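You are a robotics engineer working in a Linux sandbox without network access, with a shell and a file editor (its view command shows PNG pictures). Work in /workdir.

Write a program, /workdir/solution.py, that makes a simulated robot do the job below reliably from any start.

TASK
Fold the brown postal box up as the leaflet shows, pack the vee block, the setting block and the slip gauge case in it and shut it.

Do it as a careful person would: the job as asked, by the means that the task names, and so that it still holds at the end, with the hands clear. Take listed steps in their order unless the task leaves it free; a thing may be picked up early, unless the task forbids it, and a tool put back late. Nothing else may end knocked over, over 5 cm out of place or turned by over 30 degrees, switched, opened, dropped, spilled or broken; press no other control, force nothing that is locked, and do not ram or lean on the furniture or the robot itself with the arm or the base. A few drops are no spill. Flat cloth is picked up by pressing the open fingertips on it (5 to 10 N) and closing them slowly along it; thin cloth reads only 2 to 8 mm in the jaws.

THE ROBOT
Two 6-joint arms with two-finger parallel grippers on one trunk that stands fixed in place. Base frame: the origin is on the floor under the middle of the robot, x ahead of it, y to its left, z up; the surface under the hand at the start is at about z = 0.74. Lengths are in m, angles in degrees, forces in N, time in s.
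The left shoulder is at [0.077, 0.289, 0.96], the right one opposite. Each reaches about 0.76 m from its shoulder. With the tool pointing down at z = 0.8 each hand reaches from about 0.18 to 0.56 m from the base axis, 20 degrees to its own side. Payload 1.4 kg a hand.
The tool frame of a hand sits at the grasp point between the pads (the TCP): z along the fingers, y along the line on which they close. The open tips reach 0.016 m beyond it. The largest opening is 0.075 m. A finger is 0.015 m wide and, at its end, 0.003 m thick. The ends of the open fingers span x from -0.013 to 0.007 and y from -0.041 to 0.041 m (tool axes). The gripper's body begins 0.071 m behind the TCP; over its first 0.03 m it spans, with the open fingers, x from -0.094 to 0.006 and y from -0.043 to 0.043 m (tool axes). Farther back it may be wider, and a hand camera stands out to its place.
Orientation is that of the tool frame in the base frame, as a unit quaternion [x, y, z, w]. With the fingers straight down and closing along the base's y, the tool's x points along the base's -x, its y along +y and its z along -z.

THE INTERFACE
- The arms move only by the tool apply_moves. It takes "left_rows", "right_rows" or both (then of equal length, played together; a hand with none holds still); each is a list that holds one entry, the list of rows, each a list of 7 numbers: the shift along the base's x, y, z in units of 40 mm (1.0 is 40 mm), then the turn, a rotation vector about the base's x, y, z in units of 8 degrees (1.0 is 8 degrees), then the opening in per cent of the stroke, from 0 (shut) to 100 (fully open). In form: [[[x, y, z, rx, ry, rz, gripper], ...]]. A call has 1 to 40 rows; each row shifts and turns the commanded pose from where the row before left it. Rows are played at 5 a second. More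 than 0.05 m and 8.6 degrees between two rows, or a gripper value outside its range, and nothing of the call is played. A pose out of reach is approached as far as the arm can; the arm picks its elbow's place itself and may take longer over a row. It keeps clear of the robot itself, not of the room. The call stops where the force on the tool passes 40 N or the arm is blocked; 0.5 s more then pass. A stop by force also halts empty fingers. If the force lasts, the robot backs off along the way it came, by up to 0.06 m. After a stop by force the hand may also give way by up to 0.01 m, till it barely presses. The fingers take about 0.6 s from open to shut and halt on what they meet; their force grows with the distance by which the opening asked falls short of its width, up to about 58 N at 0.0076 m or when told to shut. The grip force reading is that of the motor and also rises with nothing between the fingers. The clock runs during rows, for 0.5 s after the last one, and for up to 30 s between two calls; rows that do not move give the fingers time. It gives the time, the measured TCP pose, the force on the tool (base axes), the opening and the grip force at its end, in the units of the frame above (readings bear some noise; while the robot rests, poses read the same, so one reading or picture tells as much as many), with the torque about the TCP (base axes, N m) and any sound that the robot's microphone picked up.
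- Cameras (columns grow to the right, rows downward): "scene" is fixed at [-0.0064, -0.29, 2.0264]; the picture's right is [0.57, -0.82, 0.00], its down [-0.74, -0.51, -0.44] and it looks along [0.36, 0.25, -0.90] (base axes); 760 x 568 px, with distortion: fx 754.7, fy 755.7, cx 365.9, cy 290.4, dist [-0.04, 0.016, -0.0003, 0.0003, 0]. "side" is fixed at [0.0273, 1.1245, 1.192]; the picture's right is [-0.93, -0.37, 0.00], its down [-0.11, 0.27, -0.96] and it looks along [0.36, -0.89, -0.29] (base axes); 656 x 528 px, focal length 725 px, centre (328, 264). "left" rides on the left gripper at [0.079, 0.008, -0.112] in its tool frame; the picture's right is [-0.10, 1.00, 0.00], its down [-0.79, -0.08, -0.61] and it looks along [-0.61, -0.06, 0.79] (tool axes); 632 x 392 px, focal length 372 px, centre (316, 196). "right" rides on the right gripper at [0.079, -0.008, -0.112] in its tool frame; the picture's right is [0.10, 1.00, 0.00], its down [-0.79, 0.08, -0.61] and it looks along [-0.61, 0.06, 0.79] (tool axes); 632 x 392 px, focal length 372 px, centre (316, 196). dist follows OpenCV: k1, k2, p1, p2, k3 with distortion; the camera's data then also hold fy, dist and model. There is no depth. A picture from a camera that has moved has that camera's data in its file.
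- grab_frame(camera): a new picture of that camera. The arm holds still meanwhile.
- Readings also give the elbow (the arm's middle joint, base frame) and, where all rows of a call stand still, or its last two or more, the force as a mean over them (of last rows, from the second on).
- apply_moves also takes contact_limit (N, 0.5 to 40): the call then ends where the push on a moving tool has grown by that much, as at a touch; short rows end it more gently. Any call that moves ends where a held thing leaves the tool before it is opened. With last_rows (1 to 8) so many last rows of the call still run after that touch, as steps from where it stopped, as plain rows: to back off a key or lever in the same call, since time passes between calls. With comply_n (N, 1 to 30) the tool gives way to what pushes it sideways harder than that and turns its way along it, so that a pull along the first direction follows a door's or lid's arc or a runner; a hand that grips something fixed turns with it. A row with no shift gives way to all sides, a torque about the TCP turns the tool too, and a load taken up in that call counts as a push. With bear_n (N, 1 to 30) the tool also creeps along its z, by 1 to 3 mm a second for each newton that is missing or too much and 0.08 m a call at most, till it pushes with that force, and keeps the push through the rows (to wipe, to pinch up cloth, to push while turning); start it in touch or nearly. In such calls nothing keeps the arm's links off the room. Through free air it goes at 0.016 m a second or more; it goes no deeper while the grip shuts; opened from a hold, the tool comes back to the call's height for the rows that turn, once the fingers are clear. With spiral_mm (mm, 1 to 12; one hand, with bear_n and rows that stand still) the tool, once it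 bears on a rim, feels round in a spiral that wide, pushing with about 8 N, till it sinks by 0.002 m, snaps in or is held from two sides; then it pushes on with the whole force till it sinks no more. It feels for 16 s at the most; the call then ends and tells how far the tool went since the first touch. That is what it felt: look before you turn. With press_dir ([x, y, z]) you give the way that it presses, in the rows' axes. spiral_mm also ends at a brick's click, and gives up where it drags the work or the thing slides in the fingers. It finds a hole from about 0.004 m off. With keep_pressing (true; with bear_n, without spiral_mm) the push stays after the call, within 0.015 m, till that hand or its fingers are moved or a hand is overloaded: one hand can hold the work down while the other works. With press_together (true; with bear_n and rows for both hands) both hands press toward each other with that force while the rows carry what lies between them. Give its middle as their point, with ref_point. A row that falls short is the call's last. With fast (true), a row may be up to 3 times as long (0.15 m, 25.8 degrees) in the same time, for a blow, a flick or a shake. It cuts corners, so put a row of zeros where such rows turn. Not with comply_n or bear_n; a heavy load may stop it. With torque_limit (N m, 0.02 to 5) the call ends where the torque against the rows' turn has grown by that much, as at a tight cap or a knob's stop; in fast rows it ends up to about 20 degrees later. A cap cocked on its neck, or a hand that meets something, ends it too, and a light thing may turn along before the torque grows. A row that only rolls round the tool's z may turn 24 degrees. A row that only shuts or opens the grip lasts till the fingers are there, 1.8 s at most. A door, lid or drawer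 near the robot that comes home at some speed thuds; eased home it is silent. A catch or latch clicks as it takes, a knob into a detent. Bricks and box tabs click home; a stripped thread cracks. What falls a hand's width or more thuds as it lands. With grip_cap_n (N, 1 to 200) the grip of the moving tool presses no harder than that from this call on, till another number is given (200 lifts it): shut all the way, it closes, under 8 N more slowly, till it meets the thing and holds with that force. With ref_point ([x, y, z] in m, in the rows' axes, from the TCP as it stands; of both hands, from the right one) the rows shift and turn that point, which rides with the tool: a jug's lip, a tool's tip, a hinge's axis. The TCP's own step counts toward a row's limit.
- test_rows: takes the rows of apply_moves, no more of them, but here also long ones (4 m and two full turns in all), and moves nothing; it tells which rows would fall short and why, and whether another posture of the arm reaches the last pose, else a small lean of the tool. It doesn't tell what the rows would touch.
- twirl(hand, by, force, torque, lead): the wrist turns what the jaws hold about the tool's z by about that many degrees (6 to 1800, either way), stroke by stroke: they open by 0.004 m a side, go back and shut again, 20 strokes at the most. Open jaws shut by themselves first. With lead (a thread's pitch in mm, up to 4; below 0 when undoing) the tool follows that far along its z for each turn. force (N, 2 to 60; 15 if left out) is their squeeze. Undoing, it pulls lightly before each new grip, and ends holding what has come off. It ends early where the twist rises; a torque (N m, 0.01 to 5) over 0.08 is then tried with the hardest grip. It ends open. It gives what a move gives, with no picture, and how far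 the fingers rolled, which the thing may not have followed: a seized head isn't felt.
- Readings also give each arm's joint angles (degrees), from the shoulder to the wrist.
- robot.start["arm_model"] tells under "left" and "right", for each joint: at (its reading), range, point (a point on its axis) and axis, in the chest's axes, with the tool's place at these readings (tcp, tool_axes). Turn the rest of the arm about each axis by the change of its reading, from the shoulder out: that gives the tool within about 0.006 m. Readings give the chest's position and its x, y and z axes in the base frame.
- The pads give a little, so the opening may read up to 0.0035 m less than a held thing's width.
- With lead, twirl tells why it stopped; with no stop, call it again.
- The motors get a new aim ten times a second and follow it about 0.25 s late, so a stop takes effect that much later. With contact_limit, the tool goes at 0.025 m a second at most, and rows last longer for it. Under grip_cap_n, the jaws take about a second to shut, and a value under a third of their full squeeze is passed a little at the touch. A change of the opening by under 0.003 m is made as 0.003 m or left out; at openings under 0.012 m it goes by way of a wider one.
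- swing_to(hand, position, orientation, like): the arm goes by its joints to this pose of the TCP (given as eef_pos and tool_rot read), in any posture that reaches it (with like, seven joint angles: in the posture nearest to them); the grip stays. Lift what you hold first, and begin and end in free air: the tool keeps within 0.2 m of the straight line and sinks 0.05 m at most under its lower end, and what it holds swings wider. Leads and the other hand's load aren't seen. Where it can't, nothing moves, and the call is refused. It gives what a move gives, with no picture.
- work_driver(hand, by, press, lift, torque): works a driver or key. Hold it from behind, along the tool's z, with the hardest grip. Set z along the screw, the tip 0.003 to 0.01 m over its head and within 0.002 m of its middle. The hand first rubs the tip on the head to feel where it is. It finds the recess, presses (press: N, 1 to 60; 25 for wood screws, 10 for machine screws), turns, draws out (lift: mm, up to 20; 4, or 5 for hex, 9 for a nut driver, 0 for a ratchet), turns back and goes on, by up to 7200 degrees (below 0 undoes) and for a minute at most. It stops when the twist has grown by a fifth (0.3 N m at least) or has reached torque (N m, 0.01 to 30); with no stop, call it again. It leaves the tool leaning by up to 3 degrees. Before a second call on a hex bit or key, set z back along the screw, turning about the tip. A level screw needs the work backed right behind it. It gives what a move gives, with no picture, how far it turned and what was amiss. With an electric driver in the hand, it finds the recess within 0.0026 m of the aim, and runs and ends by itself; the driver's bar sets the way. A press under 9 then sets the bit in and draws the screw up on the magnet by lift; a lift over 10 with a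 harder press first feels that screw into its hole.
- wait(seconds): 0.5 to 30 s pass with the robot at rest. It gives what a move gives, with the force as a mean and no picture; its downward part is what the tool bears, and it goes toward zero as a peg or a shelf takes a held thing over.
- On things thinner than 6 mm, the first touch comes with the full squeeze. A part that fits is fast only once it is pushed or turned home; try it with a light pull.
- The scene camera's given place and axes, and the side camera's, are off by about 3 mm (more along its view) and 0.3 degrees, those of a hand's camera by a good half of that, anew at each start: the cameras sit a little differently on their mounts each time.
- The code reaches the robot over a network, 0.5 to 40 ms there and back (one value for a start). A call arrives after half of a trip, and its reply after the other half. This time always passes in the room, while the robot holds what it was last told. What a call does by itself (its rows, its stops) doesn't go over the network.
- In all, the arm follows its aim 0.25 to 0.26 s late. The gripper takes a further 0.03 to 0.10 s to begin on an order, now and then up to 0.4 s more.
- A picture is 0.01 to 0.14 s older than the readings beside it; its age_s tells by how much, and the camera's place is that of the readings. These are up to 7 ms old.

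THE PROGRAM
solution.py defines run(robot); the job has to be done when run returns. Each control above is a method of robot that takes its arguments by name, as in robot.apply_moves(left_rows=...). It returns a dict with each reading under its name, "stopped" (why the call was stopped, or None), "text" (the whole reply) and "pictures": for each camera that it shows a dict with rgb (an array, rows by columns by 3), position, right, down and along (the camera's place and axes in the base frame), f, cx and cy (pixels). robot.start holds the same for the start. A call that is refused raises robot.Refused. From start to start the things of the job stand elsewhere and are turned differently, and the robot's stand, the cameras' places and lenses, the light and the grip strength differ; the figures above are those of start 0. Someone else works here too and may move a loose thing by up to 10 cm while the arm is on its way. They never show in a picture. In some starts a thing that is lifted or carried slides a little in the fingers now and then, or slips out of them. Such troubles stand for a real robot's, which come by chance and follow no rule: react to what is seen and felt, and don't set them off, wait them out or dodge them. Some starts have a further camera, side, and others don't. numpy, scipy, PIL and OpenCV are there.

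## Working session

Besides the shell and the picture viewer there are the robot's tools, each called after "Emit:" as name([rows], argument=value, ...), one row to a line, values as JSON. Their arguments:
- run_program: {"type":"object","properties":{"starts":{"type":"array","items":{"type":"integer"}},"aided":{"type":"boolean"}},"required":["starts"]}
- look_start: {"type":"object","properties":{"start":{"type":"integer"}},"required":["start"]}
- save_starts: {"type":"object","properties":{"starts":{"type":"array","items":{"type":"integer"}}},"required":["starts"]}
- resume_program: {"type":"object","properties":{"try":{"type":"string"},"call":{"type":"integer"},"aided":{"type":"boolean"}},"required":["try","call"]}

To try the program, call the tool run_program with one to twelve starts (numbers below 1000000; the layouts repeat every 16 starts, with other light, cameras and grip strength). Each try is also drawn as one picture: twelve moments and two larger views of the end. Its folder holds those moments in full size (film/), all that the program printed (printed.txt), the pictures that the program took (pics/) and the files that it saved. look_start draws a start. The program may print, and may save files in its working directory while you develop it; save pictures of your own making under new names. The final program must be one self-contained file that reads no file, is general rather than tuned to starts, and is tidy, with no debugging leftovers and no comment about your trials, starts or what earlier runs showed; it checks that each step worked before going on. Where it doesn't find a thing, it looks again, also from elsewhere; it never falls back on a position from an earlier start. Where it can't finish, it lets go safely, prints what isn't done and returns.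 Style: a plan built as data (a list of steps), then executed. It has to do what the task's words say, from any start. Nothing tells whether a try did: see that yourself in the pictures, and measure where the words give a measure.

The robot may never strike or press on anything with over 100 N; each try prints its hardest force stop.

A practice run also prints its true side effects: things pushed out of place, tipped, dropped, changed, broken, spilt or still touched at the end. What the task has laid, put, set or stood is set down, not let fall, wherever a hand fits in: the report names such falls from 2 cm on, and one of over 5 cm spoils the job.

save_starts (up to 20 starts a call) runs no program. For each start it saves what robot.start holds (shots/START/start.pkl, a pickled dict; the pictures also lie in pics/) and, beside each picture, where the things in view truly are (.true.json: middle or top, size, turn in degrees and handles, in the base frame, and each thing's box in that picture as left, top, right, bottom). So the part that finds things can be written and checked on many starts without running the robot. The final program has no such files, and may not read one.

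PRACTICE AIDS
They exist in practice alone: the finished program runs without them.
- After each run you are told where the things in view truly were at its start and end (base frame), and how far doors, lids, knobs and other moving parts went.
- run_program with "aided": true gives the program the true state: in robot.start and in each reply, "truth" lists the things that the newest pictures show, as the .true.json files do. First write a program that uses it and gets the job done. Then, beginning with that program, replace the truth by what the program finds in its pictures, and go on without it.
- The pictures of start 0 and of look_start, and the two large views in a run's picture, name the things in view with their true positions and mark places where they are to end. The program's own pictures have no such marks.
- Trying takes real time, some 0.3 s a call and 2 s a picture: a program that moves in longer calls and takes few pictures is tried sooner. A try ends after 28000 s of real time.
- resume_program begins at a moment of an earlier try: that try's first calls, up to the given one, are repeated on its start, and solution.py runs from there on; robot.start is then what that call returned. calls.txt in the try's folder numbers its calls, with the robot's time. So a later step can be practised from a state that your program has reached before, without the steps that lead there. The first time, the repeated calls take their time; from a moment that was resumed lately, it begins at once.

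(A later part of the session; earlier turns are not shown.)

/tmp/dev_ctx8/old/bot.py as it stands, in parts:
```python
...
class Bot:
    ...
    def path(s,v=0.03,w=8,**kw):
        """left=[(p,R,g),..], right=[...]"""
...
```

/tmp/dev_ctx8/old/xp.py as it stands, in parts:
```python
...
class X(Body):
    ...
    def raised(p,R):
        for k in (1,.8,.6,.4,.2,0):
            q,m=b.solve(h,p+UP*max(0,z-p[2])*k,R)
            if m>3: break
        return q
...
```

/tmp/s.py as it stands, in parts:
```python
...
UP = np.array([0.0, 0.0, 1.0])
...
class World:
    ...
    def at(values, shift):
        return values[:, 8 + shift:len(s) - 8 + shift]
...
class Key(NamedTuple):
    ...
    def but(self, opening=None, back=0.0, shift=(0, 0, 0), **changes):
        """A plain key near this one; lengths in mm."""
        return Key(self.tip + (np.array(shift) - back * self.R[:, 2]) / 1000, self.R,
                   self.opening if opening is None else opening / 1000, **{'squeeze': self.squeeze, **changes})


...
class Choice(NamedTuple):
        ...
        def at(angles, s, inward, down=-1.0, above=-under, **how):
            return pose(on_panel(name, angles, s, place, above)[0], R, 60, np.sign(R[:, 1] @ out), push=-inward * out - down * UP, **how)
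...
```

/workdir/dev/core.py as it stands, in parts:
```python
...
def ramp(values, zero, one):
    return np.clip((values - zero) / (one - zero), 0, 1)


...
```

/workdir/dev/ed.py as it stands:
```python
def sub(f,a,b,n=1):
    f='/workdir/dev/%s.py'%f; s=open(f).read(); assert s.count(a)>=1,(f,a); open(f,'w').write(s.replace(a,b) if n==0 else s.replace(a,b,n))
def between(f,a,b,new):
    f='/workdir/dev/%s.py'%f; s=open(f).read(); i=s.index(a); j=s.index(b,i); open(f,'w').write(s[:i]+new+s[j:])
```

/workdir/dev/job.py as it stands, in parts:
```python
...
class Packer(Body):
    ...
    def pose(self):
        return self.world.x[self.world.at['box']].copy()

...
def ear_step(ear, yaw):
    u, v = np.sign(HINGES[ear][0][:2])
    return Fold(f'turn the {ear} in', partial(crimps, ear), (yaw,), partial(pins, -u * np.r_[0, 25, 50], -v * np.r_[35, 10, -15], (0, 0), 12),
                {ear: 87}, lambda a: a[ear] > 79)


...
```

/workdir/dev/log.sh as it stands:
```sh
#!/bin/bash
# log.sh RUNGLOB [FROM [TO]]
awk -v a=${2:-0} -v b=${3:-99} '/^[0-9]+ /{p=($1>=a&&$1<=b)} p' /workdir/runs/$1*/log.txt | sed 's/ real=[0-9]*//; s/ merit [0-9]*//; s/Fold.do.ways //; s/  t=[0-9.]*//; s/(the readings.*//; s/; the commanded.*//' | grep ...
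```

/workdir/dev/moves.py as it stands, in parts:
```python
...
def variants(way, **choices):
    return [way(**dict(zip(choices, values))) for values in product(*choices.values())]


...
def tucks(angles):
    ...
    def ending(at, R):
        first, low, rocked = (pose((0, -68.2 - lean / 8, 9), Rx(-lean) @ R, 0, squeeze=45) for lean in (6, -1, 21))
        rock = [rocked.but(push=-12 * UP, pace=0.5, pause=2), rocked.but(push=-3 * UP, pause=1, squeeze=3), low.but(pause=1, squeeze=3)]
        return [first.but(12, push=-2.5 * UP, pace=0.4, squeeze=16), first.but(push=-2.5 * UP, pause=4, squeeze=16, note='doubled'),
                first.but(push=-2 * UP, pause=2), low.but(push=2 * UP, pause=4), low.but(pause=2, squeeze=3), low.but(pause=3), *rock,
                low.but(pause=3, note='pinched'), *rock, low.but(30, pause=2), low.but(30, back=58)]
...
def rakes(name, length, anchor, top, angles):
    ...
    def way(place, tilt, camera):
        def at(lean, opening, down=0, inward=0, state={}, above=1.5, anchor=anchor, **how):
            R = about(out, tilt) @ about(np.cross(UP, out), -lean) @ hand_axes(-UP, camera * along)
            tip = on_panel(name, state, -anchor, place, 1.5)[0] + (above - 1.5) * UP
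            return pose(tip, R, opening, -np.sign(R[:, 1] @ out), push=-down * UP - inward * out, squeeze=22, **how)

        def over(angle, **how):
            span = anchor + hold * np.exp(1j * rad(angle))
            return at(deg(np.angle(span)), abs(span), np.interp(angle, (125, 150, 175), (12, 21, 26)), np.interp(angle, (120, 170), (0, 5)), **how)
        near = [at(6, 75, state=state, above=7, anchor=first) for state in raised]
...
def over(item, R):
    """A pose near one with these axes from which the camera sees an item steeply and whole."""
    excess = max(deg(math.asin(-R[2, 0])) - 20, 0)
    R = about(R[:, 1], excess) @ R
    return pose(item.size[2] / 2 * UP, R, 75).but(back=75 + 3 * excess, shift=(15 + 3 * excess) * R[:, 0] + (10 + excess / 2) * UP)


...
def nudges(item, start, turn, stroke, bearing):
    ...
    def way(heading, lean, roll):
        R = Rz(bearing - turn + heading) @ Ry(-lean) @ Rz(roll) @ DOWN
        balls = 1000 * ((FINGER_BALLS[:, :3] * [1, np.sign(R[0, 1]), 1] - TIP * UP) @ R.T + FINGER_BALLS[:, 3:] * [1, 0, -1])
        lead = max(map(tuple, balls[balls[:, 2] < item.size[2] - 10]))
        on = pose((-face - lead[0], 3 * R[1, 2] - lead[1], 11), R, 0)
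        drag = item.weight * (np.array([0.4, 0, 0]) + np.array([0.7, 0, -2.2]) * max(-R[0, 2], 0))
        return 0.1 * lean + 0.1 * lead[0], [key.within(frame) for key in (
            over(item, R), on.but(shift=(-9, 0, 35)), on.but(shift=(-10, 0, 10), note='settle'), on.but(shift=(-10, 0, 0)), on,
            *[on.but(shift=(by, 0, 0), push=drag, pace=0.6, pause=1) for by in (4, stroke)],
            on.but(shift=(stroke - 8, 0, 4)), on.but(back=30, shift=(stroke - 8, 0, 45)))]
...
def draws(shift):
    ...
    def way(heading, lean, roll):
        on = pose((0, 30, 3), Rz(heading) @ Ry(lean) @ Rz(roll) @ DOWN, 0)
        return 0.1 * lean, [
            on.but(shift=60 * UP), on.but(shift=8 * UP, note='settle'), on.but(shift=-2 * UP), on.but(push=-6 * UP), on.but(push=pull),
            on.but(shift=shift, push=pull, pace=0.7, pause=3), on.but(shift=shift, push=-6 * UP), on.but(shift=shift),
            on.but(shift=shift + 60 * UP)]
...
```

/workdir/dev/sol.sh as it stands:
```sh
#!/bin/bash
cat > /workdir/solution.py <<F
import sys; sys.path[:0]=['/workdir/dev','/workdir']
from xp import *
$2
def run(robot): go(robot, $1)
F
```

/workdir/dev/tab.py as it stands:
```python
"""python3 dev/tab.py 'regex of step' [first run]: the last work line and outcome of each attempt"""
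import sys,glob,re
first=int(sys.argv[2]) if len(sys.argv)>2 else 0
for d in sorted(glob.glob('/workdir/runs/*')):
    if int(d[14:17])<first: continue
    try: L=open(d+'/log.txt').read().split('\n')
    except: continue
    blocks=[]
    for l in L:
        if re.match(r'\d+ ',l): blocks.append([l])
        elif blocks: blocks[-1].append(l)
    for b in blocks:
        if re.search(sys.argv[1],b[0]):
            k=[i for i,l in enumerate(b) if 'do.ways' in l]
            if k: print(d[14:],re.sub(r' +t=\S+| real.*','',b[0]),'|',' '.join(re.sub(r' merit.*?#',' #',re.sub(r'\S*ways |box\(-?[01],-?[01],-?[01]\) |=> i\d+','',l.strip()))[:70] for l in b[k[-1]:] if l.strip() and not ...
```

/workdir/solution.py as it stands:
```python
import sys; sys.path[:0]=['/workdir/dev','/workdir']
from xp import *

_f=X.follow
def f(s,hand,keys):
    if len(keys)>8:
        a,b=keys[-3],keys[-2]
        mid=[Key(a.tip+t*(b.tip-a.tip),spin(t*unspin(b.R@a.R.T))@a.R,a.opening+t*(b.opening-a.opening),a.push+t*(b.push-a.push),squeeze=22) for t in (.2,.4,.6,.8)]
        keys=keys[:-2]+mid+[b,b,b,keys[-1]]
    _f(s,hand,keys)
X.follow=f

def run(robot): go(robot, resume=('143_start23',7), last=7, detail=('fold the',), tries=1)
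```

```bash
cd /workdir && dev/log.sh 145_start23 | cut -c1-170 | tail -13
```

```text
   (49,0,11) l d(-3,-4,-6) F(-3,1,-17) g28/0 a(-1,1,-0) R(0,-2,21) box(-1,-4,0) s+=135
   (52,0,14) l d(0,0,-2) F(0,0,-11) g36/0 a(0,1,-0) box(-1,-4,0) s+=122
   (69,0,18) l d(-1,-3,-3) F(0,1,-13) g70/0 a(-1,1,0) box(-1,-4,0) s+=75
   (70,0,19) l d(-1,-2,-3) F(0,0,-10) g70/0 a(0,1,0) box(-3,-3,0) 
   (71,0,19) l d(-10,-2,-4) F(1,0,-9) g70/0 a(0,2,1) box(-11,-4,-1) 
   (71,0,20) l d(-12,-2,-3) F(2,0,-7) g73/0 a(0,3,1) box(-14,-4,-1) 
   (72,0,21) l d(-1,0,9) F(2,-1,-7) g73/0 a(0,0,0) box(-14,-4,-1) 
   (73,0,21) l d(10,1,20) F(2,-1,-6) g73/0 a(0,-3,0) box(-14,-4,-1) 
   (73,0,21) l d(8,0,19) F(2,-1,-6) g73/0 a(0,-2,0) box(-14,-4,-1) 
   (73,0,21) l d(8,0,19) F(2,-1,-6) g73/0 a(0,-2,0) box(-14,-4,-1) 
   (73,0,66) l d(2,-1,1) F(0,0,-0) g73/0 a(0,0,0) box(-14,-4,-1) 
    => i56 box(-15,1,-1) s+=75 peak 21
LEFT [] t=359
```

```bash
cd /workdir && python3 dev/tab.py 'turn the wing' 129 | cut -c1-150 | sed 's/turn the //; s/call=[0-9]* //'; python3 dev/tab.py 'haul' 134 | grep -o " s[+-]=[0-9]*" | tr -d '\n'
```

```text
129_start0 20 wing- in | left room 12 #89 (417,64,23)  box(0,2,2) w-=69 peak 18
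129_start0 21 wing+ in | left room 14 #57 (416,65,24)  w+=71 peak 19
129_start12 20 wing- in | left room 12 #89 (403,30,20)  box(25,-4,8) w-=57 peak 19
129_start12 21 wing+ in | left room 14 #74 (399,68,20)  w+=60 peak 18
129_start13 20 wing- in | left room 8 #83 (410,67,24)  w-=69 peak 19
129_start13 21 wing+ in | left room 16 #57 (410,67,24)  w+=71 peak 18
129_start14 20 wing- in | left room 9 #83 (416,71,24)  box(2,0,2) w-=69 peak 19
129_start14 21 wing+ in | left room 16 #55 (418,71,26)  w+=71 peak 19
129_start3 20 wing- in | left room 14 #89 (423,68,15)  box(-2,3,2) w-=70 peak 19
129_start3 21 wing+ in | left room 18 #74 (419,71,17)  w+=62 peak 18 | err w++5
129_start7 20 wing- in | left room 10 #89 (400,66,24)  box(2,0,2) w-=68 peak 20
129_start7 21 wing+ in | left room 15 #57 (402,66,26)  w+=71 peak 18
134_start18 20 wing- in | left room 9 #89 (409,70,24)  w-=69 peak 19
134_start18 21 wing+ in | left room 18 #57 (408,70,25)  box(0,2,1) w+=71 peak 19
134_start20 20 wing- in | left room 7 #89 (413,114,25)  box(22,-2,9) w-=59 peak 17
134_start20 21 wing+ in | left room 20 #74 (401,113,20)  w+=61 peak 19
134_start21 20 wing- in | left room 9 #89 (413,88,25)  box(5,-2,3) w-=67 peak 19
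134_start21 21 wing+ in | left room 16 #57 (418,89,28)  w+=71 peak 20
134_start26 20 wing- in | left room 16 #89 (444,73,20)  box(24,-1,10) w-=58 peak 18
134_start26 21 wing+ in | left room 15 #74 (403,111,20)  w+=60 peak 16
134_start28 20 wing- in | left room 14 #89 (410,39,23)  box(22,-4,8) w-=60 peak 17
134_start28 21 wing+ in | left room 15 #69 (399,68,20)  w+=72 peak 19
143_start17 20 wing- in | left room 12 #89 (400,72,15)  box(2,2,1) w-=68 peak 21 | err w-+6
143_start17 21 wing+ in | left room 16 #74 (401,73,16)  w+=60 peak 20
143_start19 20 wing- in | left room 12 #89 (449,89,16)  box(6,-3,3) w-=67 peak 20
143_start19 21 wing+ in | left room 20 #74 (456,88,19)  w+=61 peak 19
143_start22 20 wing- in | left room 9 #89 (411,67,24)  box(21,-5,8) fl=-2 w-=55 peak 17
143_start22 21 wing+ in | left room 15 #57 (401,73,20)  box(0,2,1) w+=73 peak 18 | err w++7
143_start23 20 wing- in | left room 9 #89 (403,61,24)  w-=69 peak 18
143_start23 21 wing+ in | left room 18 #57 (402,62,25)  w+=71 peak 19
143_start24 20 wing- in | left room 6 #77 (419,67,25)  w-=69 peak 18
143_start24 21 wing+ in | left room 17 #57 (418,67,25)  w+=71 peak 19
143_start26 20 wing- in | left room 16 #71 (443,69,21)  w-=72 peak 19
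143_start26 21 wing+ in | left room 16 #77 (444,69,20)  w+=69 peak 19
 s-=52 s+=53 s-=52 s+=52 s-=52 s+=53 s-=52 s+=52 s-=52 s+=52 s-=52 s+=52 s+=52 s-=52 s+=53 s-=52 s+=52 s-=52 s+=52 s-=52 s+=52 s-=52 s+=52 s-=52 s+=52
```

```bash
cd /workdir && cat > /tmp/e.py <<'E'
import sys; sys.path.insert(0,'dev')
from ed import *
between('moves',"        near = [at(6, 75, state=state","    return variants(way, place=(-20, 0, 20), tilt=(-24, -12, 0, 12, 24), camera=(-1, 1))",'''        near = [at(3, 75, state=state, above=7, anchor=first) for state in raised]
        clear = [at(18, 75, state=state, above=8) for state in raised[::-1]]
        return 0.3 * abs(tilt) + 0.05 * abs(place), [
            near[0].but(shift=45 * UP), *near, near[-1].but(note='settle'), at(3, 75, above=6), at(3, 75, above=0), at(3, 75, 16),
            at(3, anchor + 0.25 * length, 16, pace=0.25, pause=2), at(18, 0.95 * anchor + 0.4 * length, 14, pace=0.6),
            over(95, pace=0.5), over(120, pace=0.2), *[over(angle, pace=0.4, pause=1) for angle in range(135, top, 15)],
            over(top, pause=8), over(top - 20), at(26, 70, 14, pace=0.3, pause=2), at(18, 75, 14), *clear, clear[-1].but(shift=45 * UP)]
''')
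E
python3 /tmp/e.py; dev/sol.sh "resume=('143_start23',7), last=8, tries=2"
```

```text
(no output)
```

Emit:
resume_program(try="143_start23", call=152, aided=true)

```text
start 23: the program ran to its end; ended at 382 s after 26 calls; force stops 0; side effects: none; picture: runs/146_start23/film.png
truly, at the start (base frame, m): brown postal box middle [0.376, 0.185, 0.741], turned -56.0 degrees; vee block middle [0.565, -0.147, 0.752], turned -65.0 degrees; brown postal box inside top [0.377, 0.186, 0.743], turned -56.0 degrees; setting block middle [0.505, -0.09, 0.75], turned 25.0 degrees; slip gauge case middle [0.554, 0.016, 0.751], turned 26.0 degrees; brown postal box left back ear middle [0.394, 0.318, 0.741], turned to 0.0 degrees (shut 90.0, open 0.0); brown postal box left side middle [0.319, 0.268, 0.741], turned to 0.0 degrees (shut 90.0, open 0.0); brown postal box back wall middle [0.451, 0.236, 0.741], turned to -0.0 degrees (shut 90.0, open 0.0); brown postal box left lid wing middle [0.472, 0.361, 0.741], turned to 0.0 degrees (shut 90.0, open 0.0); brown postal box left front ear middle [0.243, 0.216, 0.741], turned to 0.0 degrees (shut 90.0, open 0.0); brown postal box lid middle [0.521, 0.284, 0.741], turned to 0.0 degrees (shut 90.0, open 0.0); brown postal box front wall middle [0.301, 0.134, 0.741], turned to -0.0 degrees (shut 90.0, open 0.0); brown postal box wall top middle [0.282, 0.121, 0.741], turned to 0.0 degrees (shut 90.0, open 0.0); brown postal box right back ear middle [0.507, 0.153, 0.741], turned to 0.0 degrees (shut 90.0, open 0.0); brown postal box right side middle [0.432, 0.102, 0.741], turned to 0.0 degrees (shut 90.0, open 0.0); brown postal box inner wall middle [0.264, 0.109, 0.741], turned to 0.0 degrees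 (shut 90.0, open 0.0)
truly, at the end (base frame, m): brown postal box middle [0.379, 0.082, 0.742], turned -48.0 degrees; vee block middle [0.565, -0.147, 0.752], turned -65.0 degrees; brown postal box inside top [0.381, 0.083, 0.743], turned -48.0 degrees; setting block middle [0.505, -0.09, 0.75], turned 25.0 degrees; slip gauge case middle [0.637, -0.079, 0.751], turned 21.0 degrees; brown postal box left back ear middle [0.388, 0.206, 0.76], turned to -15.6 degrees (shut 90.0, open 0.0); brown postal box left lid wing middle [0.452, 0.269, 0.742], turned to 0.0 degrees (shut 90.0, open 0.0); brown postal box left side middle [0.325, 0.142, 0.761], turned to 90.6 degrees (shut 90.0, open 0.0); brown postal box right front ear middle [0.371, -0.044, 0.761], turned to -20.2 degrees (shut 90.0, open 0.0); brown postal box lid middle [0.511, 0.2, 0.742], turned to -0.0 degrees (shut 90.0, open 0.0); brown postal box back wall middle [0.447, 0.143, 0.742], turned to 0.0 degrees (shut 90.0, open 0.0); brown postal box left front ear middle [0.251, 0.094, 0.761], turned to -35.2 degrees (shut 90.0, open 0.0); brown postal box inner wall middle [0.279, -0.008, 0.742], turned to -0.0 degrees (shut 90.0, open 0.0); brown postal box lid flap middle [0.571, 0.254, 0.741], turned to 0.0 degrees (shut 90.0, open 0.0); brown postal box wall top middle [0.295, 0.006, 0.742], turned to 0.3 degrees (shut 90.0, open 0.0); brown postal box front wall middle [0.312, 0.021, 0.742], turned to 0.1 degrees (shut 90.0, open 0.0)
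truly, parts that move: brown postal box left back ear turns from 90 (shut) to 0 (open) degrees: 0 at the start, -15.7 to 0 on the way, -15.6 at the end; brown postal box left side turns from 90 (shut) to 0 (open) degrees: 0 at the start, 0 to 90.8 on the way, 90.6 at the end; brown postal box back wall turns from 90 (shut) to 0 (open) degrees: -0 at the start, -0 to -0 on the way, 0 at the end; brown postal box left lid wing turns from 90 (shut) to 0 (open) degrees: 0 at the start, 0 to 0 on the way, 0 at the end; brown postal box left front ear turns from 90 (shut) to 0 (open) degrees: 0 at the start, -35.3 to 0 on the way, -35.2 at the end; brown postal box lid turns from 90 (shut) to 0 (open) degrees: 0 at the start, 0 to 0 on the way, -0 at the end; brown postal box front wall turns from 90 (shut) to 0 (open) degrees: -0 at the start, -0 to 0.2 on the way, 0.1 at the end; brown postal box wall top turns from 90 (shut) to 0 (open) degrees: 0 at the start, 0 to 0.3 on the way, 0.3 at the end
left: []
```

```bash
cd /workdir && dev/log.sh 146_start23 | cut -c1-170 | tail -13; for f in runs/1[34]*/log.txt; do awk -v f=$f '/^[0-9]+ /{s=$0} /TEXT.*passed its limit/{print f, s, $0}' $f; done | sed 's/real=[0-9]*//; s/the force on.*//' | cut -c1-150
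```

```text
7 fold the side+ over call=152
  left room 25 (joints) #15 (395,65,-48)
    => i56 box(-12,1,0) s+=67 peak 20
8 crease the side+ call=166
  left room 24 (box) #5 (388,75,-48)
    => i60 box(-12,2,0) s+=92 fe+=-20 be+=-41 peak 20
LEFT [] t=381
runs/134_start18/log.txt 7 fold the side+ over  t=289.1 call=132    TEXT stopped in row 27 (left hand): 
runs/134_start18/log.txt 16 roll the inner wall over  t=688.3 call=291    TEXT stopped in row 2 (right hand): 
runs/134_start18/log.txt 27 pack the slip gauge case  t=1100.1 call=487    TEXT stopped in row 4 (left hand): 
runs/134_start20/log.txt 3 fold the side- over  t=116.7 call=63    TEXT stopped in row 26 (left hand): 
runs/134_start20/log.txt 4 crease the side-  t=139.3 call=77    TEXT stopped in row 26 (left hand): 
runs/134_start20/log.txt 4 crease the side-  t=180.1 call=100    TEXT stopped in row 24 (left hand): 
runs/134_start20/log.txt 4 crease the side-  t=220.0 call=123    TEXT stopped in row 26 (left hand): 
runs/134_start20/log.txt 16 roll the inner wall over  t=702.2 call=318    TEXT stopped in row 2 (right hand): 
runs/134_start20/log.txt 27 pack the slip gauge case  t=1120.6 call=510    TEXT stopped in row 4 (right hand): 
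runs/137_start20/log.txt 3 fold the side- over  t=116.9 call=63    TEXT stopped in row 24 (left hand): 
runs/143_start17/log.txt 1 lift the back ear-  t=28.7 call=25    TEXT stopped in row 4 (right hand): 
runs/143_start19/log.txt 4 crease the side-  t=120.3 call=63    TEXT stopped in row 13 (left hand): 
runs/143_start19/log.txt 16 roll the inner wall over  t=590.3 call=260    TEXT stopped in row 2 (right hand): 
runs/143_start24/log.txt 15 bend its top over  t=732.8 call=335    TEXT stopped in row 40 (right hand): 
runs/143_start26/log.txt 16 roll the inner wall over  t=668.7 call=301    TEXT stopped in row 2 (right hand): 
runs/143_start26/log.txt 25 pack the vee block  t=1058.7 call=467    TEXT stopped in row 4 (right hand): 
runs/143_start26/log.txt 25 pack the vee block  t=1177.1 call=525    TEXT stopped in row 4 (right hand): 
```

```bash
cd /workdir && cat > /tmp/e.py <<'E'
import sys; sys.path.insert(0,'dev')
from ed import *
sub('moves',"""            return pose(tip, R, opening, -np.sign(R[:, 1] @ out), push=-down * UP - inward * out, squeeze=22, **how)
""","""            return pose(tip, R, opening, -np.sign(R[:, 1] @ out), push=-down * UP - (inward - down * ramp(opening, 45, 75) / 6) * out, squeeze=22, **how)
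""")
E
python3 /tmp/e.py; dev/sol.sh "resume=('143_start23',7), last=8, tries=1, detail=('side',)"
```

```text
(no output)
```

Emit:
resume_program(try="143_start23", call=152, aided=true)

```text
start 23: the program ran to its end; ended at 398 s after 55 calls; force stops 0; side effects: none; picture: runs/147_start23/film.png
truly, at the start (base frame, m): brown postal box middle [0.376, 0.185, 0.741], turned -56.0 degrees; vee block middle [0.565, -0.147, 0.752], turned -65.0 degrees; brown postal box inside top [0.377, 0.186, 0.743], turned -56.0 degrees; setting block middle [0.505, -0.09, 0.75], turned 25.0 degrees; slip gauge case middle [0.554, 0.016, 0.751], turned 26.0 degrees; brown postal box left back ear middle [0.394, 0.318, 0.741], turned to 0.0 degrees (shut 90.0, open 0.0); brown postal box left side middle [0.319, 0.268, 0.741], turned to 0.0 degrees (shut 90.0, open 0.0); brown postal box back wall middle [0.451, 0.236, 0.741], turned to -0.0 degrees (shut 90.0, open 0.0); brown postal box left lid wing middle [0.472, 0.361, 0.741], turned to 0.0 degrees (shut 90.0, open 0.0); brown postal box left front ear middle [0.243, 0.216, 0.741], turned to 0.0 degrees (shut 90.0, open 0.0); brown postal box lid middle [0.521, 0.284, 0.741], turned to 0.0 degrees (shut 90.0, open 0.0); brown postal box front wall middle [0.301, 0.134, 0.741], turned to -0.0 degrees (shut 90.0, open 0.0); brown postal box wall top middle [0.282, 0.121, 0.741], turned to 0.0 degrees (shut 90.0, open 0.0); brown postal box right back ear middle [0.507, 0.153, 0.741], turned to 0.0 degrees (shut 90.0, open 0.0); brown postal box right side middle [0.432, 0.102, 0.741], turned to 0.0 degrees (shut 90.0, open 0.0); brown postal box inner wall middle [0.264, 0.109, 0.741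], turned to 0.0 degrees (shut 90.0, open 0.0)
truly, at the end (base frame, m): brown postal box middle [0.384, 0.076, 0.742], turned -48.0 degrees; vee block middle [0.565, -0.147, 0.752], turned -65.0 degrees; brown postal box inside top [0.385, 0.077, 0.743], turned -48.0 degrees; setting block middle [0.505, -0.09, 0.75], turned 25.0 degrees; slip gauge case middle [0.637, -0.079, 0.751], turned 21.0 degrees; brown postal box left back ear middle [0.392, 0.2, 0.76], turned to -15.6 degrees (shut 90.0, open 0.0); brown postal box left lid wing middle [0.456, 0.263, 0.742], turned to 0.0 degrees (shut 90.0, open 0.0); brown postal box left side middle [0.33, 0.136, 0.761], turned to 90.6 degrees (shut 90.0, open 0.0); brown postal box right front ear middle [0.374, -0.05, 0.761], turned to -15.3 degrees (shut 90.0, open 0.0); brown postal box inner wall middle [0.283, -0.014, 0.742], turned to -0.0 degrees (shut 90.0, open 0.0); brown postal box lid middle [0.515, 0.193, 0.742], turned to 0.0 degrees (shut 90.0, open 0.0); brown postal box left front ear middle [0.255, 0.088, 0.761], turned to -35.2 degrees (shut 90.0, open 0.0); brown postal box back wall middle [0.451, 0.136, 0.742], turned to -0.0 degrees (shut 90.0, open 0.0); brown postal box wall top middle [0.299, 0.0, 0.742], turned to 0.3 degrees (shut 90.0, open 0.0); brown postal box lid flap middle [0.576, 0.247, 0.741], turned to 0.0 degrees (shut 90.0, open 0.0); brown postal box front wall middle [0.316, 0.015, 0.742], turned to 0.1 degrees (shut 90.0, open 0.0)
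truly, parts that move: brown postal box left back ear turns from 90 (shut) to 0 (open) degrees: 0 at the start, -15.7 to 0 on the way, -15.6 at the end; brown postal box left side turns from 90 (shut) to 0 (open) degrees: 0 at the start, 0 to 90.8 on the way, 90.6 at the end; brown postal box back wall turns from 90 (shut) to 0 (open) degrees: -0 at the start, -0 to 0.1 on the way, -0 at the end; brown postal box left lid wing turns from 90 (shut) to 0 (open) degrees: 0 at the start, 0 to 0 on the way, 0 at the end; brown postal box left front ear turns from 90 (shut) to 0 (open) degrees: 0 at the start, -35.3 to 0 on the way, -35.2 at the end; brown postal box lid turns from 90 (shut) to 0 (open) degrees: 0 at the start, -0.1 to 0 on the way, 0 at the end; brown postal box front wall turns from 90 (shut) to 0 (open) degrees: -0 at the start, -0 to 0.2 on the way, 0.1 at the end; brown postal box wall top turns from 90 (shut) to 0 (open) degrees: 0 at the start, 0 to 0.3 on the way, 0.3 at the end
left: []
```

```bash
cd /workdir && dev/log.sh 147_start23 | cut -c1-170 | tail -48
```

```text
7 fold the side+ over call=152
  left room 25 (joints) #15 (395,65,-48)
   (83,0,55) l d(0,0,-3) F(0,0,1) g75/0 a(0,0,-0) box(0,-4,0) s-=91 s+=52 fe-=-35 fe+=-6 be-=-16
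   (83,0,10) l d(-2,-1,-3) F(0,0,1) g75/0 a(0,1,0) box(0,-4,0) 
   (83,0,10) l d(0,-1,-3) F(0,0,1) g75/0 a(0,0,0) box(0,-4,0) 
   (75,0,9) l d(-2,-1,-2) F(0,0,1) g75/0 a(0,1,0) box(0,-5,0) 
   (75,0,3) l d(-1,-1,2) F(0,0,-1) g75/0 a(0,0,-0) box(0,-5,0) 
   (75,0,5) l d(-1,-3,-3) F(3,0,-15) g75/0 a(0,1,-0) R(1,1,21) box(0,-5,0) 
   (64,0,4) l d(2,0,-1) F(1,0,-16) g54/0 a(1,0,-0) box(0,-4,0) s+=74
   (65,0,12) l d(0,0,-1) F(1,0,-13) g56/0 a(1,0,0) box(0,-4,0) s+=82
   (58,0,16) l d(-1,0,-1) F(0,0,-11) g50/0 a(1,0,0) box(-2,-4,0) s+=97
   (53,0,14) l d(-1,0,-2) F(-1,0,-11) g38/0 a(1,0,0) box(-5,-4,0) s+=115
   (50,0,12) l d(-4,-3,-5) F(-3,0,-14) g31/0 a(0,1,-0) box(-5,-4,0) s+=124
   (49,0,11) l d(-4,-4,-6) F(-3,1,-17) g27/0 a(-1,1,-0) R(1,0,21) box(-5,-4,0) s+=132
   (52,0,14) l d(0,0,-2) F(0,0,-11) g36/0 a(0,1,0) box(-6,-3,0) s+=116
   (69,0,18) l d(0,-2,-2) F(2,1,-13) g69/0 a(-1,1,0) box(-6,-3,0) s+=72
   (73,0,15) l d(1,-1,-2) F(2,0,-13) g75/0 a(0,0,0) box(-6,-3,0) 
   (73,0,21) l d(5,1,1) F(-1,0,1) g75/0 a(0,-1,0) box(-6,-3,0) 
   (73,0,66) l d(0,0,0) F(0,0,0) g75/0 a(0,0,0) box(-6,-3,0) 
    => i56 box(-5,2,0) s+=72 peak 21
8 crease the side+ call=180
  left room 18 (chest) #15 (393,71,-48)
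   (70,0,55) l d(1,-1,-1) F(0,0,0) g75/0 a(0,0,-0) box(-1,-4,0) 
   (70,0,10) l d(-2,-3,-2) F(0,0,1) g75/0 a(0,1,-0) box(-1,-4,0) 
   (70,0,10) l d(-1,-2,-2) F(0,0,1) g75/0 a(0,0,-0) box(-1,-4,0) 
   (61,0,9) l d(-2,0,-3) F(0,0,1) g75/0 a(0,1,-0) box(-2,-4,0) 
   (61,0,3) l d(-2,0,1) F(0,0,-1) g75/0 a(0,0,-0) box(-2,-4,0) 
   (61,0,5) l d(-2,-2,-3) F(3,0,-15) g75/0 a(0,1,-0) R(2,2,21) box(-2,-4,0) 
   (57,0,5) l d(-2,0,-2) F(2,0,-15) g68/0 a(0,0,0) box(-1,-5,0) s+=78
   (57,0,14) l d(-2,0,-2) F(2,0,-14) g71/0 a(1,1,0) box(-2,-4,0) s+=85
   (51,0,20) l d(-2,0,-2) F(2,0,-12) g64/0 a(1,1,1) box(-2,-4,0) s+=98
   (44,0,18) l d(-1,0,-2) F(0,0,-11) g50/0 a(1,1,0) box(-2,-4,0) s+=117
   (40,0,15) l d(-4,-3,-6) F(-3,0,-14) g41/0 a(0,1,0) R(3,-2,18) box(-2,-4,0) s+=129
   (38,0,11) l d(-4,-5,-6) F(-4,1,-19) g34/0 a(-1,1,-1) R(1,0,21) box(-2,-4,0) s+=141 fe+=-16 be+=-13
   (36,0,7) l d(-5,-7,-7) F(-6,2,-22) g27/5 a(-2,1,-1) R(0,1,23) box(-3,-3,0) s+=151 fe+=-38 be+=-35
   (36,0,4) l d(-7,-6,-5) F(-6,1,-25) g25/4 a(-2,1,-1) R(1,-1,26) box(-3,-3,0) s+=162 fe+=-76 be+=-75
   (37,0,10) l d(-15,-3,-6) F(-1,-1,-24) g31/0 a(0,3,0) R(6,-1,19) box(-10,-3,0) s+=153 fe+=-58 be+=-59
   (55,0,18) l d(-9,-1,-2) F(4,-1,-16) g70/0 a(0,2,0) box(-11,-4,0) s+=92 fe+=-15 be+=-37
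   (59,0,15) l d(-9,-1,-3) F(4,0,-15) g75/0 a(-1,2,0) R(-5,0,18) box(-11,-4,0) 
   (59,0,21) l d(2,3,1) F(0,0,-1) g75/0 a(0,0,0) box(-10,-3,0) 
   (59,0,66) l d(1,2,1) F(0,0,-0) g75/0 a(0,0,0) box(-10,-3,0) 
    => i60 box(-10,0,0) s+=92 fe+=-15 be+=-37 peak 26
LEFT [] t=398
```

```bash
cd /workdir && cat > /tmp/e.py <<'E'
import sys; sys.path.insert(0,'dev')
from ed import *
sub('moves',"(inward - down * ramp(opening, 45, 75) / 6) * out","inward * out")
between('moves',"            near[0].but(shift=45 * UP), *near, near[-1].but(note='settle'), at(3","    return variants(way, place=(-20, 0, 20), tilt=(-24, -12, 0, 12, 24), camera=(-1, 1))",'''            near[0].but(shift=45 * UP), *near, near[-1].but(note='settle'), at(3, 75, above=6), at(3, 75, above=0), at(3, 75, 16, -2.5),
            at(3, anchor + 0.25 * length, 16, -1.5, pace=0.25, pause=2), at(18, 0.95 * anchor + 0.4 * length, 15, -1.5, pace=0.6),
            over(95, pace=0.5), over(120, pace=0.2), *[over(angle, pace=0.4, pause=1) for angle in range(135, top, 15)], over(top, pause=8),
            over(top - 20), at(26, 70, 14, -2, pace=0.3, pause=2), at(18, 75, 14, -2.5), *clear, clear[-1].but(shift=45 * UP)]
''')
sub('moves',"(125, 150, 175), (12, 21, 26)","(125, 150, 175), (13, 21, 26)")
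E
python3 /tmp/e.py; ls -d runs/14[12]*; dev/log.sh 142_* 16 16 | tail -22 | cut -c1-150; dev/log.sh 143_start19 16 17;  dev/log.sh 143_start26 16 17; dev/log.sh 143_start24 1 1;  dev/log.sh 143_start24 15 15; dev/log.sh 143_start17 1 1 | head -12
```

```text
runs/141_start26
runs/142_start20
16 roll the inner wall over call=260
  move_box.by_grip left room 26 (joints) #100 (424,138,0)
    => i101 box(-1,0,-0) peak 8
  right room 18 (box 19) #0 (439,90,15)
  TEXT heard: click, click
roll the inner wall over: stopped in row 2 (right hand): the force on the tool passed its limit at 42 N 
    => i105 box(1,3,1) fe-=90 fe+=90 fr=89 tp=80 in=99 peak 25 | err tp+10 in-9
17 press its tabs home call=297
  right room 34 (joints) #24 (439,93,16)
    sight v108 corr (-4,1,-2)
    => i109 box(1,0,-0) tp=91 in=88 peak 9
16 roll the inner wall over call=301
  right room 16 (joints 16) #0 (407,144,23)
roll the inner wall over: stopped in row 2 (right hand): the force on the tool passed its limit at 40 N 
    => i111 box(2,2,0) fe-=90 fr=90 tp=77 in=102 peak 24 | err tp+13 in-12
17 press its tabs home call=324
  left room 23 (joints) #27 (408,146,24)
  TEXT heard: click, click
    => i115 box(0,0,0) tp=90 in=89 peak 10
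1 lift the back ear- call=25
  left room 18 (chest 18) #26 (400,187,11)
    => i16 box(1,0,-0) peak 24 | err be-+6
1 lift the back ear- call=40
  left room 19 (chest 19) #26 (401,188,11)
    => i20 box(0,0,0) peak 25 | err be-+6
1 lift the back ear- call=53
  left room 16 (joints 30) #30 (401,188,11)
    => i24 box(0,0,-0) peak 25 | err be-+6
1 lift the back ear- call=66
  left room 19 (chest 20) #26 (401,188,11)
    => i28 box(0,0,-0) be-=55 peak 25
15 bend its top over call=335
  right room 19 (joints 34) #4 (408,70,24)
    sight v116 corr (3,1,-0)
bend its top over: stopped in row 40 (right hand): the force on the tool passed its limit at 40 N 
    => i117 box(2,2,1) s-=90 fe-=86 fr=51 tp=50 in=23 peak 22
1 lift the back ear- call=25
  shifts.by_grip right vee block room 30 (joints) #153 (344,83,138)
      (474,7,142) -> (536,-217,99)
  move_box.by_touch right room 25 (joints) #0 (344,83,138)
lift the back ear-: stopped in row 4 (right hand): the force on the tool passed its limit at 40 N 
    => i20 box(-2,-3,-0) peak 10
1 lift the back ear- call=56
  right room 20 (joints 37) #23 (347,82,138)
    => i24 box(0,0,0) be-=64 peak 24
```

```bash
cd /workdir && cat > /tmp/e.py <<'E'
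import sys; sys.path.insert(0,'dev')
from ed import *
sub('moves',"rock = [rocked.but(push=-12 * UP, pace=0.5, pause=2), rocked.but(push=-3 * UP, pause=1, squeeze=3), low.but(pause=1, squeeze=3)]",
"""rock = [rocked.but(push=-12 * UP, pace=0.5, pause=2), rocked.but(push=-6 * UP),
                rocked.but(push=-3 * UP, pause=1, squeeze=3), low.but(pause=1, squeeze=3)]""")
sub('moves',"on.but(shift=-2 * UP), on.but(push=-6 * UP), on.but(push=pull),","on.but(shift=-2 * UP, pace=0.3), on.but(push=-6 * UP), on.but(push=pull),")
sub('moves',"on.but(shift=(-10, 0, 0)), on,","on.but(shift=(-10, 0, 0)), on.but(pace=0.3),")
E
python3 /tmp/e.py; python3 dev/tab.py 'lift the' 129 | cut -c1-150 | sed 's/lift the //; s/call=[0-9]* //; s/peak.*//'; dev/sol.sh ""
```

```text
129_start0 1 back ear- | left room 20 #36 (375,104,39)  be-=64 
129_start0 5 front ear+ | left room 11 #6 (388,96,127)  fe+=61 
129_start12 1 back ear- | left room 16 #0 (351,67,-76)  box(-2,1,-0) be-=62 
129_start12 5 front ear+ | right room 16 #21 (400,69,-55)  fe+=65 
129_start13 1 back ear- | left room 10 #18 (356,76,-60)  be-=60 
129_start13 5 front ear+ | right room 16 #23 (361,189,-47)  fe+=66 
129_start14 1 back ear- | left room 18 #18 (388,77,-26)  box(-1,2,-0) be-=62 
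129_start14 5 front ear+ | right room 16 #21 (406,25,-52)  fe+=65 
129_start3 1 back ear- | left room 10 #18 (398,90,-73)  be-=48 
129_start3 5 front ear+ | right room 13 #24 (405,69,-61)  fe+=62 
129_start7 1 back ear- | left room 14 #18 (362,117,-53)  be-=45 
129_start7 1 back ear- | left room 14 #18 (362,118,-53)  be-=62 
129_start7 5 front ear+ | right room 19 #23 (365,117,-52)  fe+=64 
134_start18 1 back ear- | right room 20 #21 (402,112,138)  be-=66 
134_start18 5 front ear+ | left room 16 #20 (400,108,126)  fe+=60 
134_start20 1 back ear- | left room 14 #20 (367,151,-55)  box(-2,0,2) be-=62 
134_start20 5 front ear+ | right room 5 #21 (409,72,-55)  box(0,2,0) fe+=64 
134_start21 1 back ear- | right room 16 #23 (327,159,156)  be-=67 
134_start21 5 front ear+ | left room 14 #8 (364,91,130)  fe+=59 
134_start22 1 back ear- | left room 14 #18 (362,151,-47)  be-=59 
134_start22 5 front ear+ | right room 9 #21 (400,50,-55)  box(1,2,0) fe+=64 
134_start26 1 back ear- | left room 15 #20 (403,196,-20)  be-=59 
134_start26 5 front ear+ | right room 16 #23 (385,147,-54)  fe+=58 
134_start28 1 back ear- | left room 16 #0 (354,74,-76)  be-=61 
134_start28 5 front ear+ | right room 16 #21 (404,43,-53)  fe+=64 
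139_start20 5 front ear+ | right room 13 #23 (406,83,-53)  fe+=64 
143_start17 1 back ear- | right room 20 #23 (347,82,138)  be-=64 
143_start17 5 front ear+ | left room 13 #14 (386,109,129)  fe+=59 
143_start19 1 back ear- | left room 10 #18 (398,93,-73)  box(-2,1,1) be-=48 
143_start19 5 front ear+ | right room 9 #23 (420,190,-55)  fe+=65 
143_start22 1 back ear- | left room 14 #18 (361,160,-47)  be-=59 
143_start22 5 front ear+ | right room 18 #21 (367,107,-39)  fe+=65 
143_start23 1 back ear- | left room 14 #18 (382,82,-52)  be-=45 
143_start23 1 back ear- | left room 15 #18 (381,82,-51)  be-=62 
143_start23 5 front ear+ | right room 17 #21 (396,66,-48)  fe+=64 
143_start24 1 back ear- | left room 18 #26 (400,187,11)  
143_start24 1 back ear- | left room 19 #26 (401,188,11)  
143_start24 1 back ear- | left room 16 #30 (401,188,11)  
143_start24 1 back ear- | left room 19 #26 (401,188,11)  be-=55 
143_start24 5 front ear+ | right room 9 #21 (380,90,-54)  fe+=65 
143_start26 1 back ear- | left room 18 #18 (399,198,-22)  be-=59 
143_start26 5 front ear+ | right room 15 #21 (399,145,-55)  fe+=65 
```

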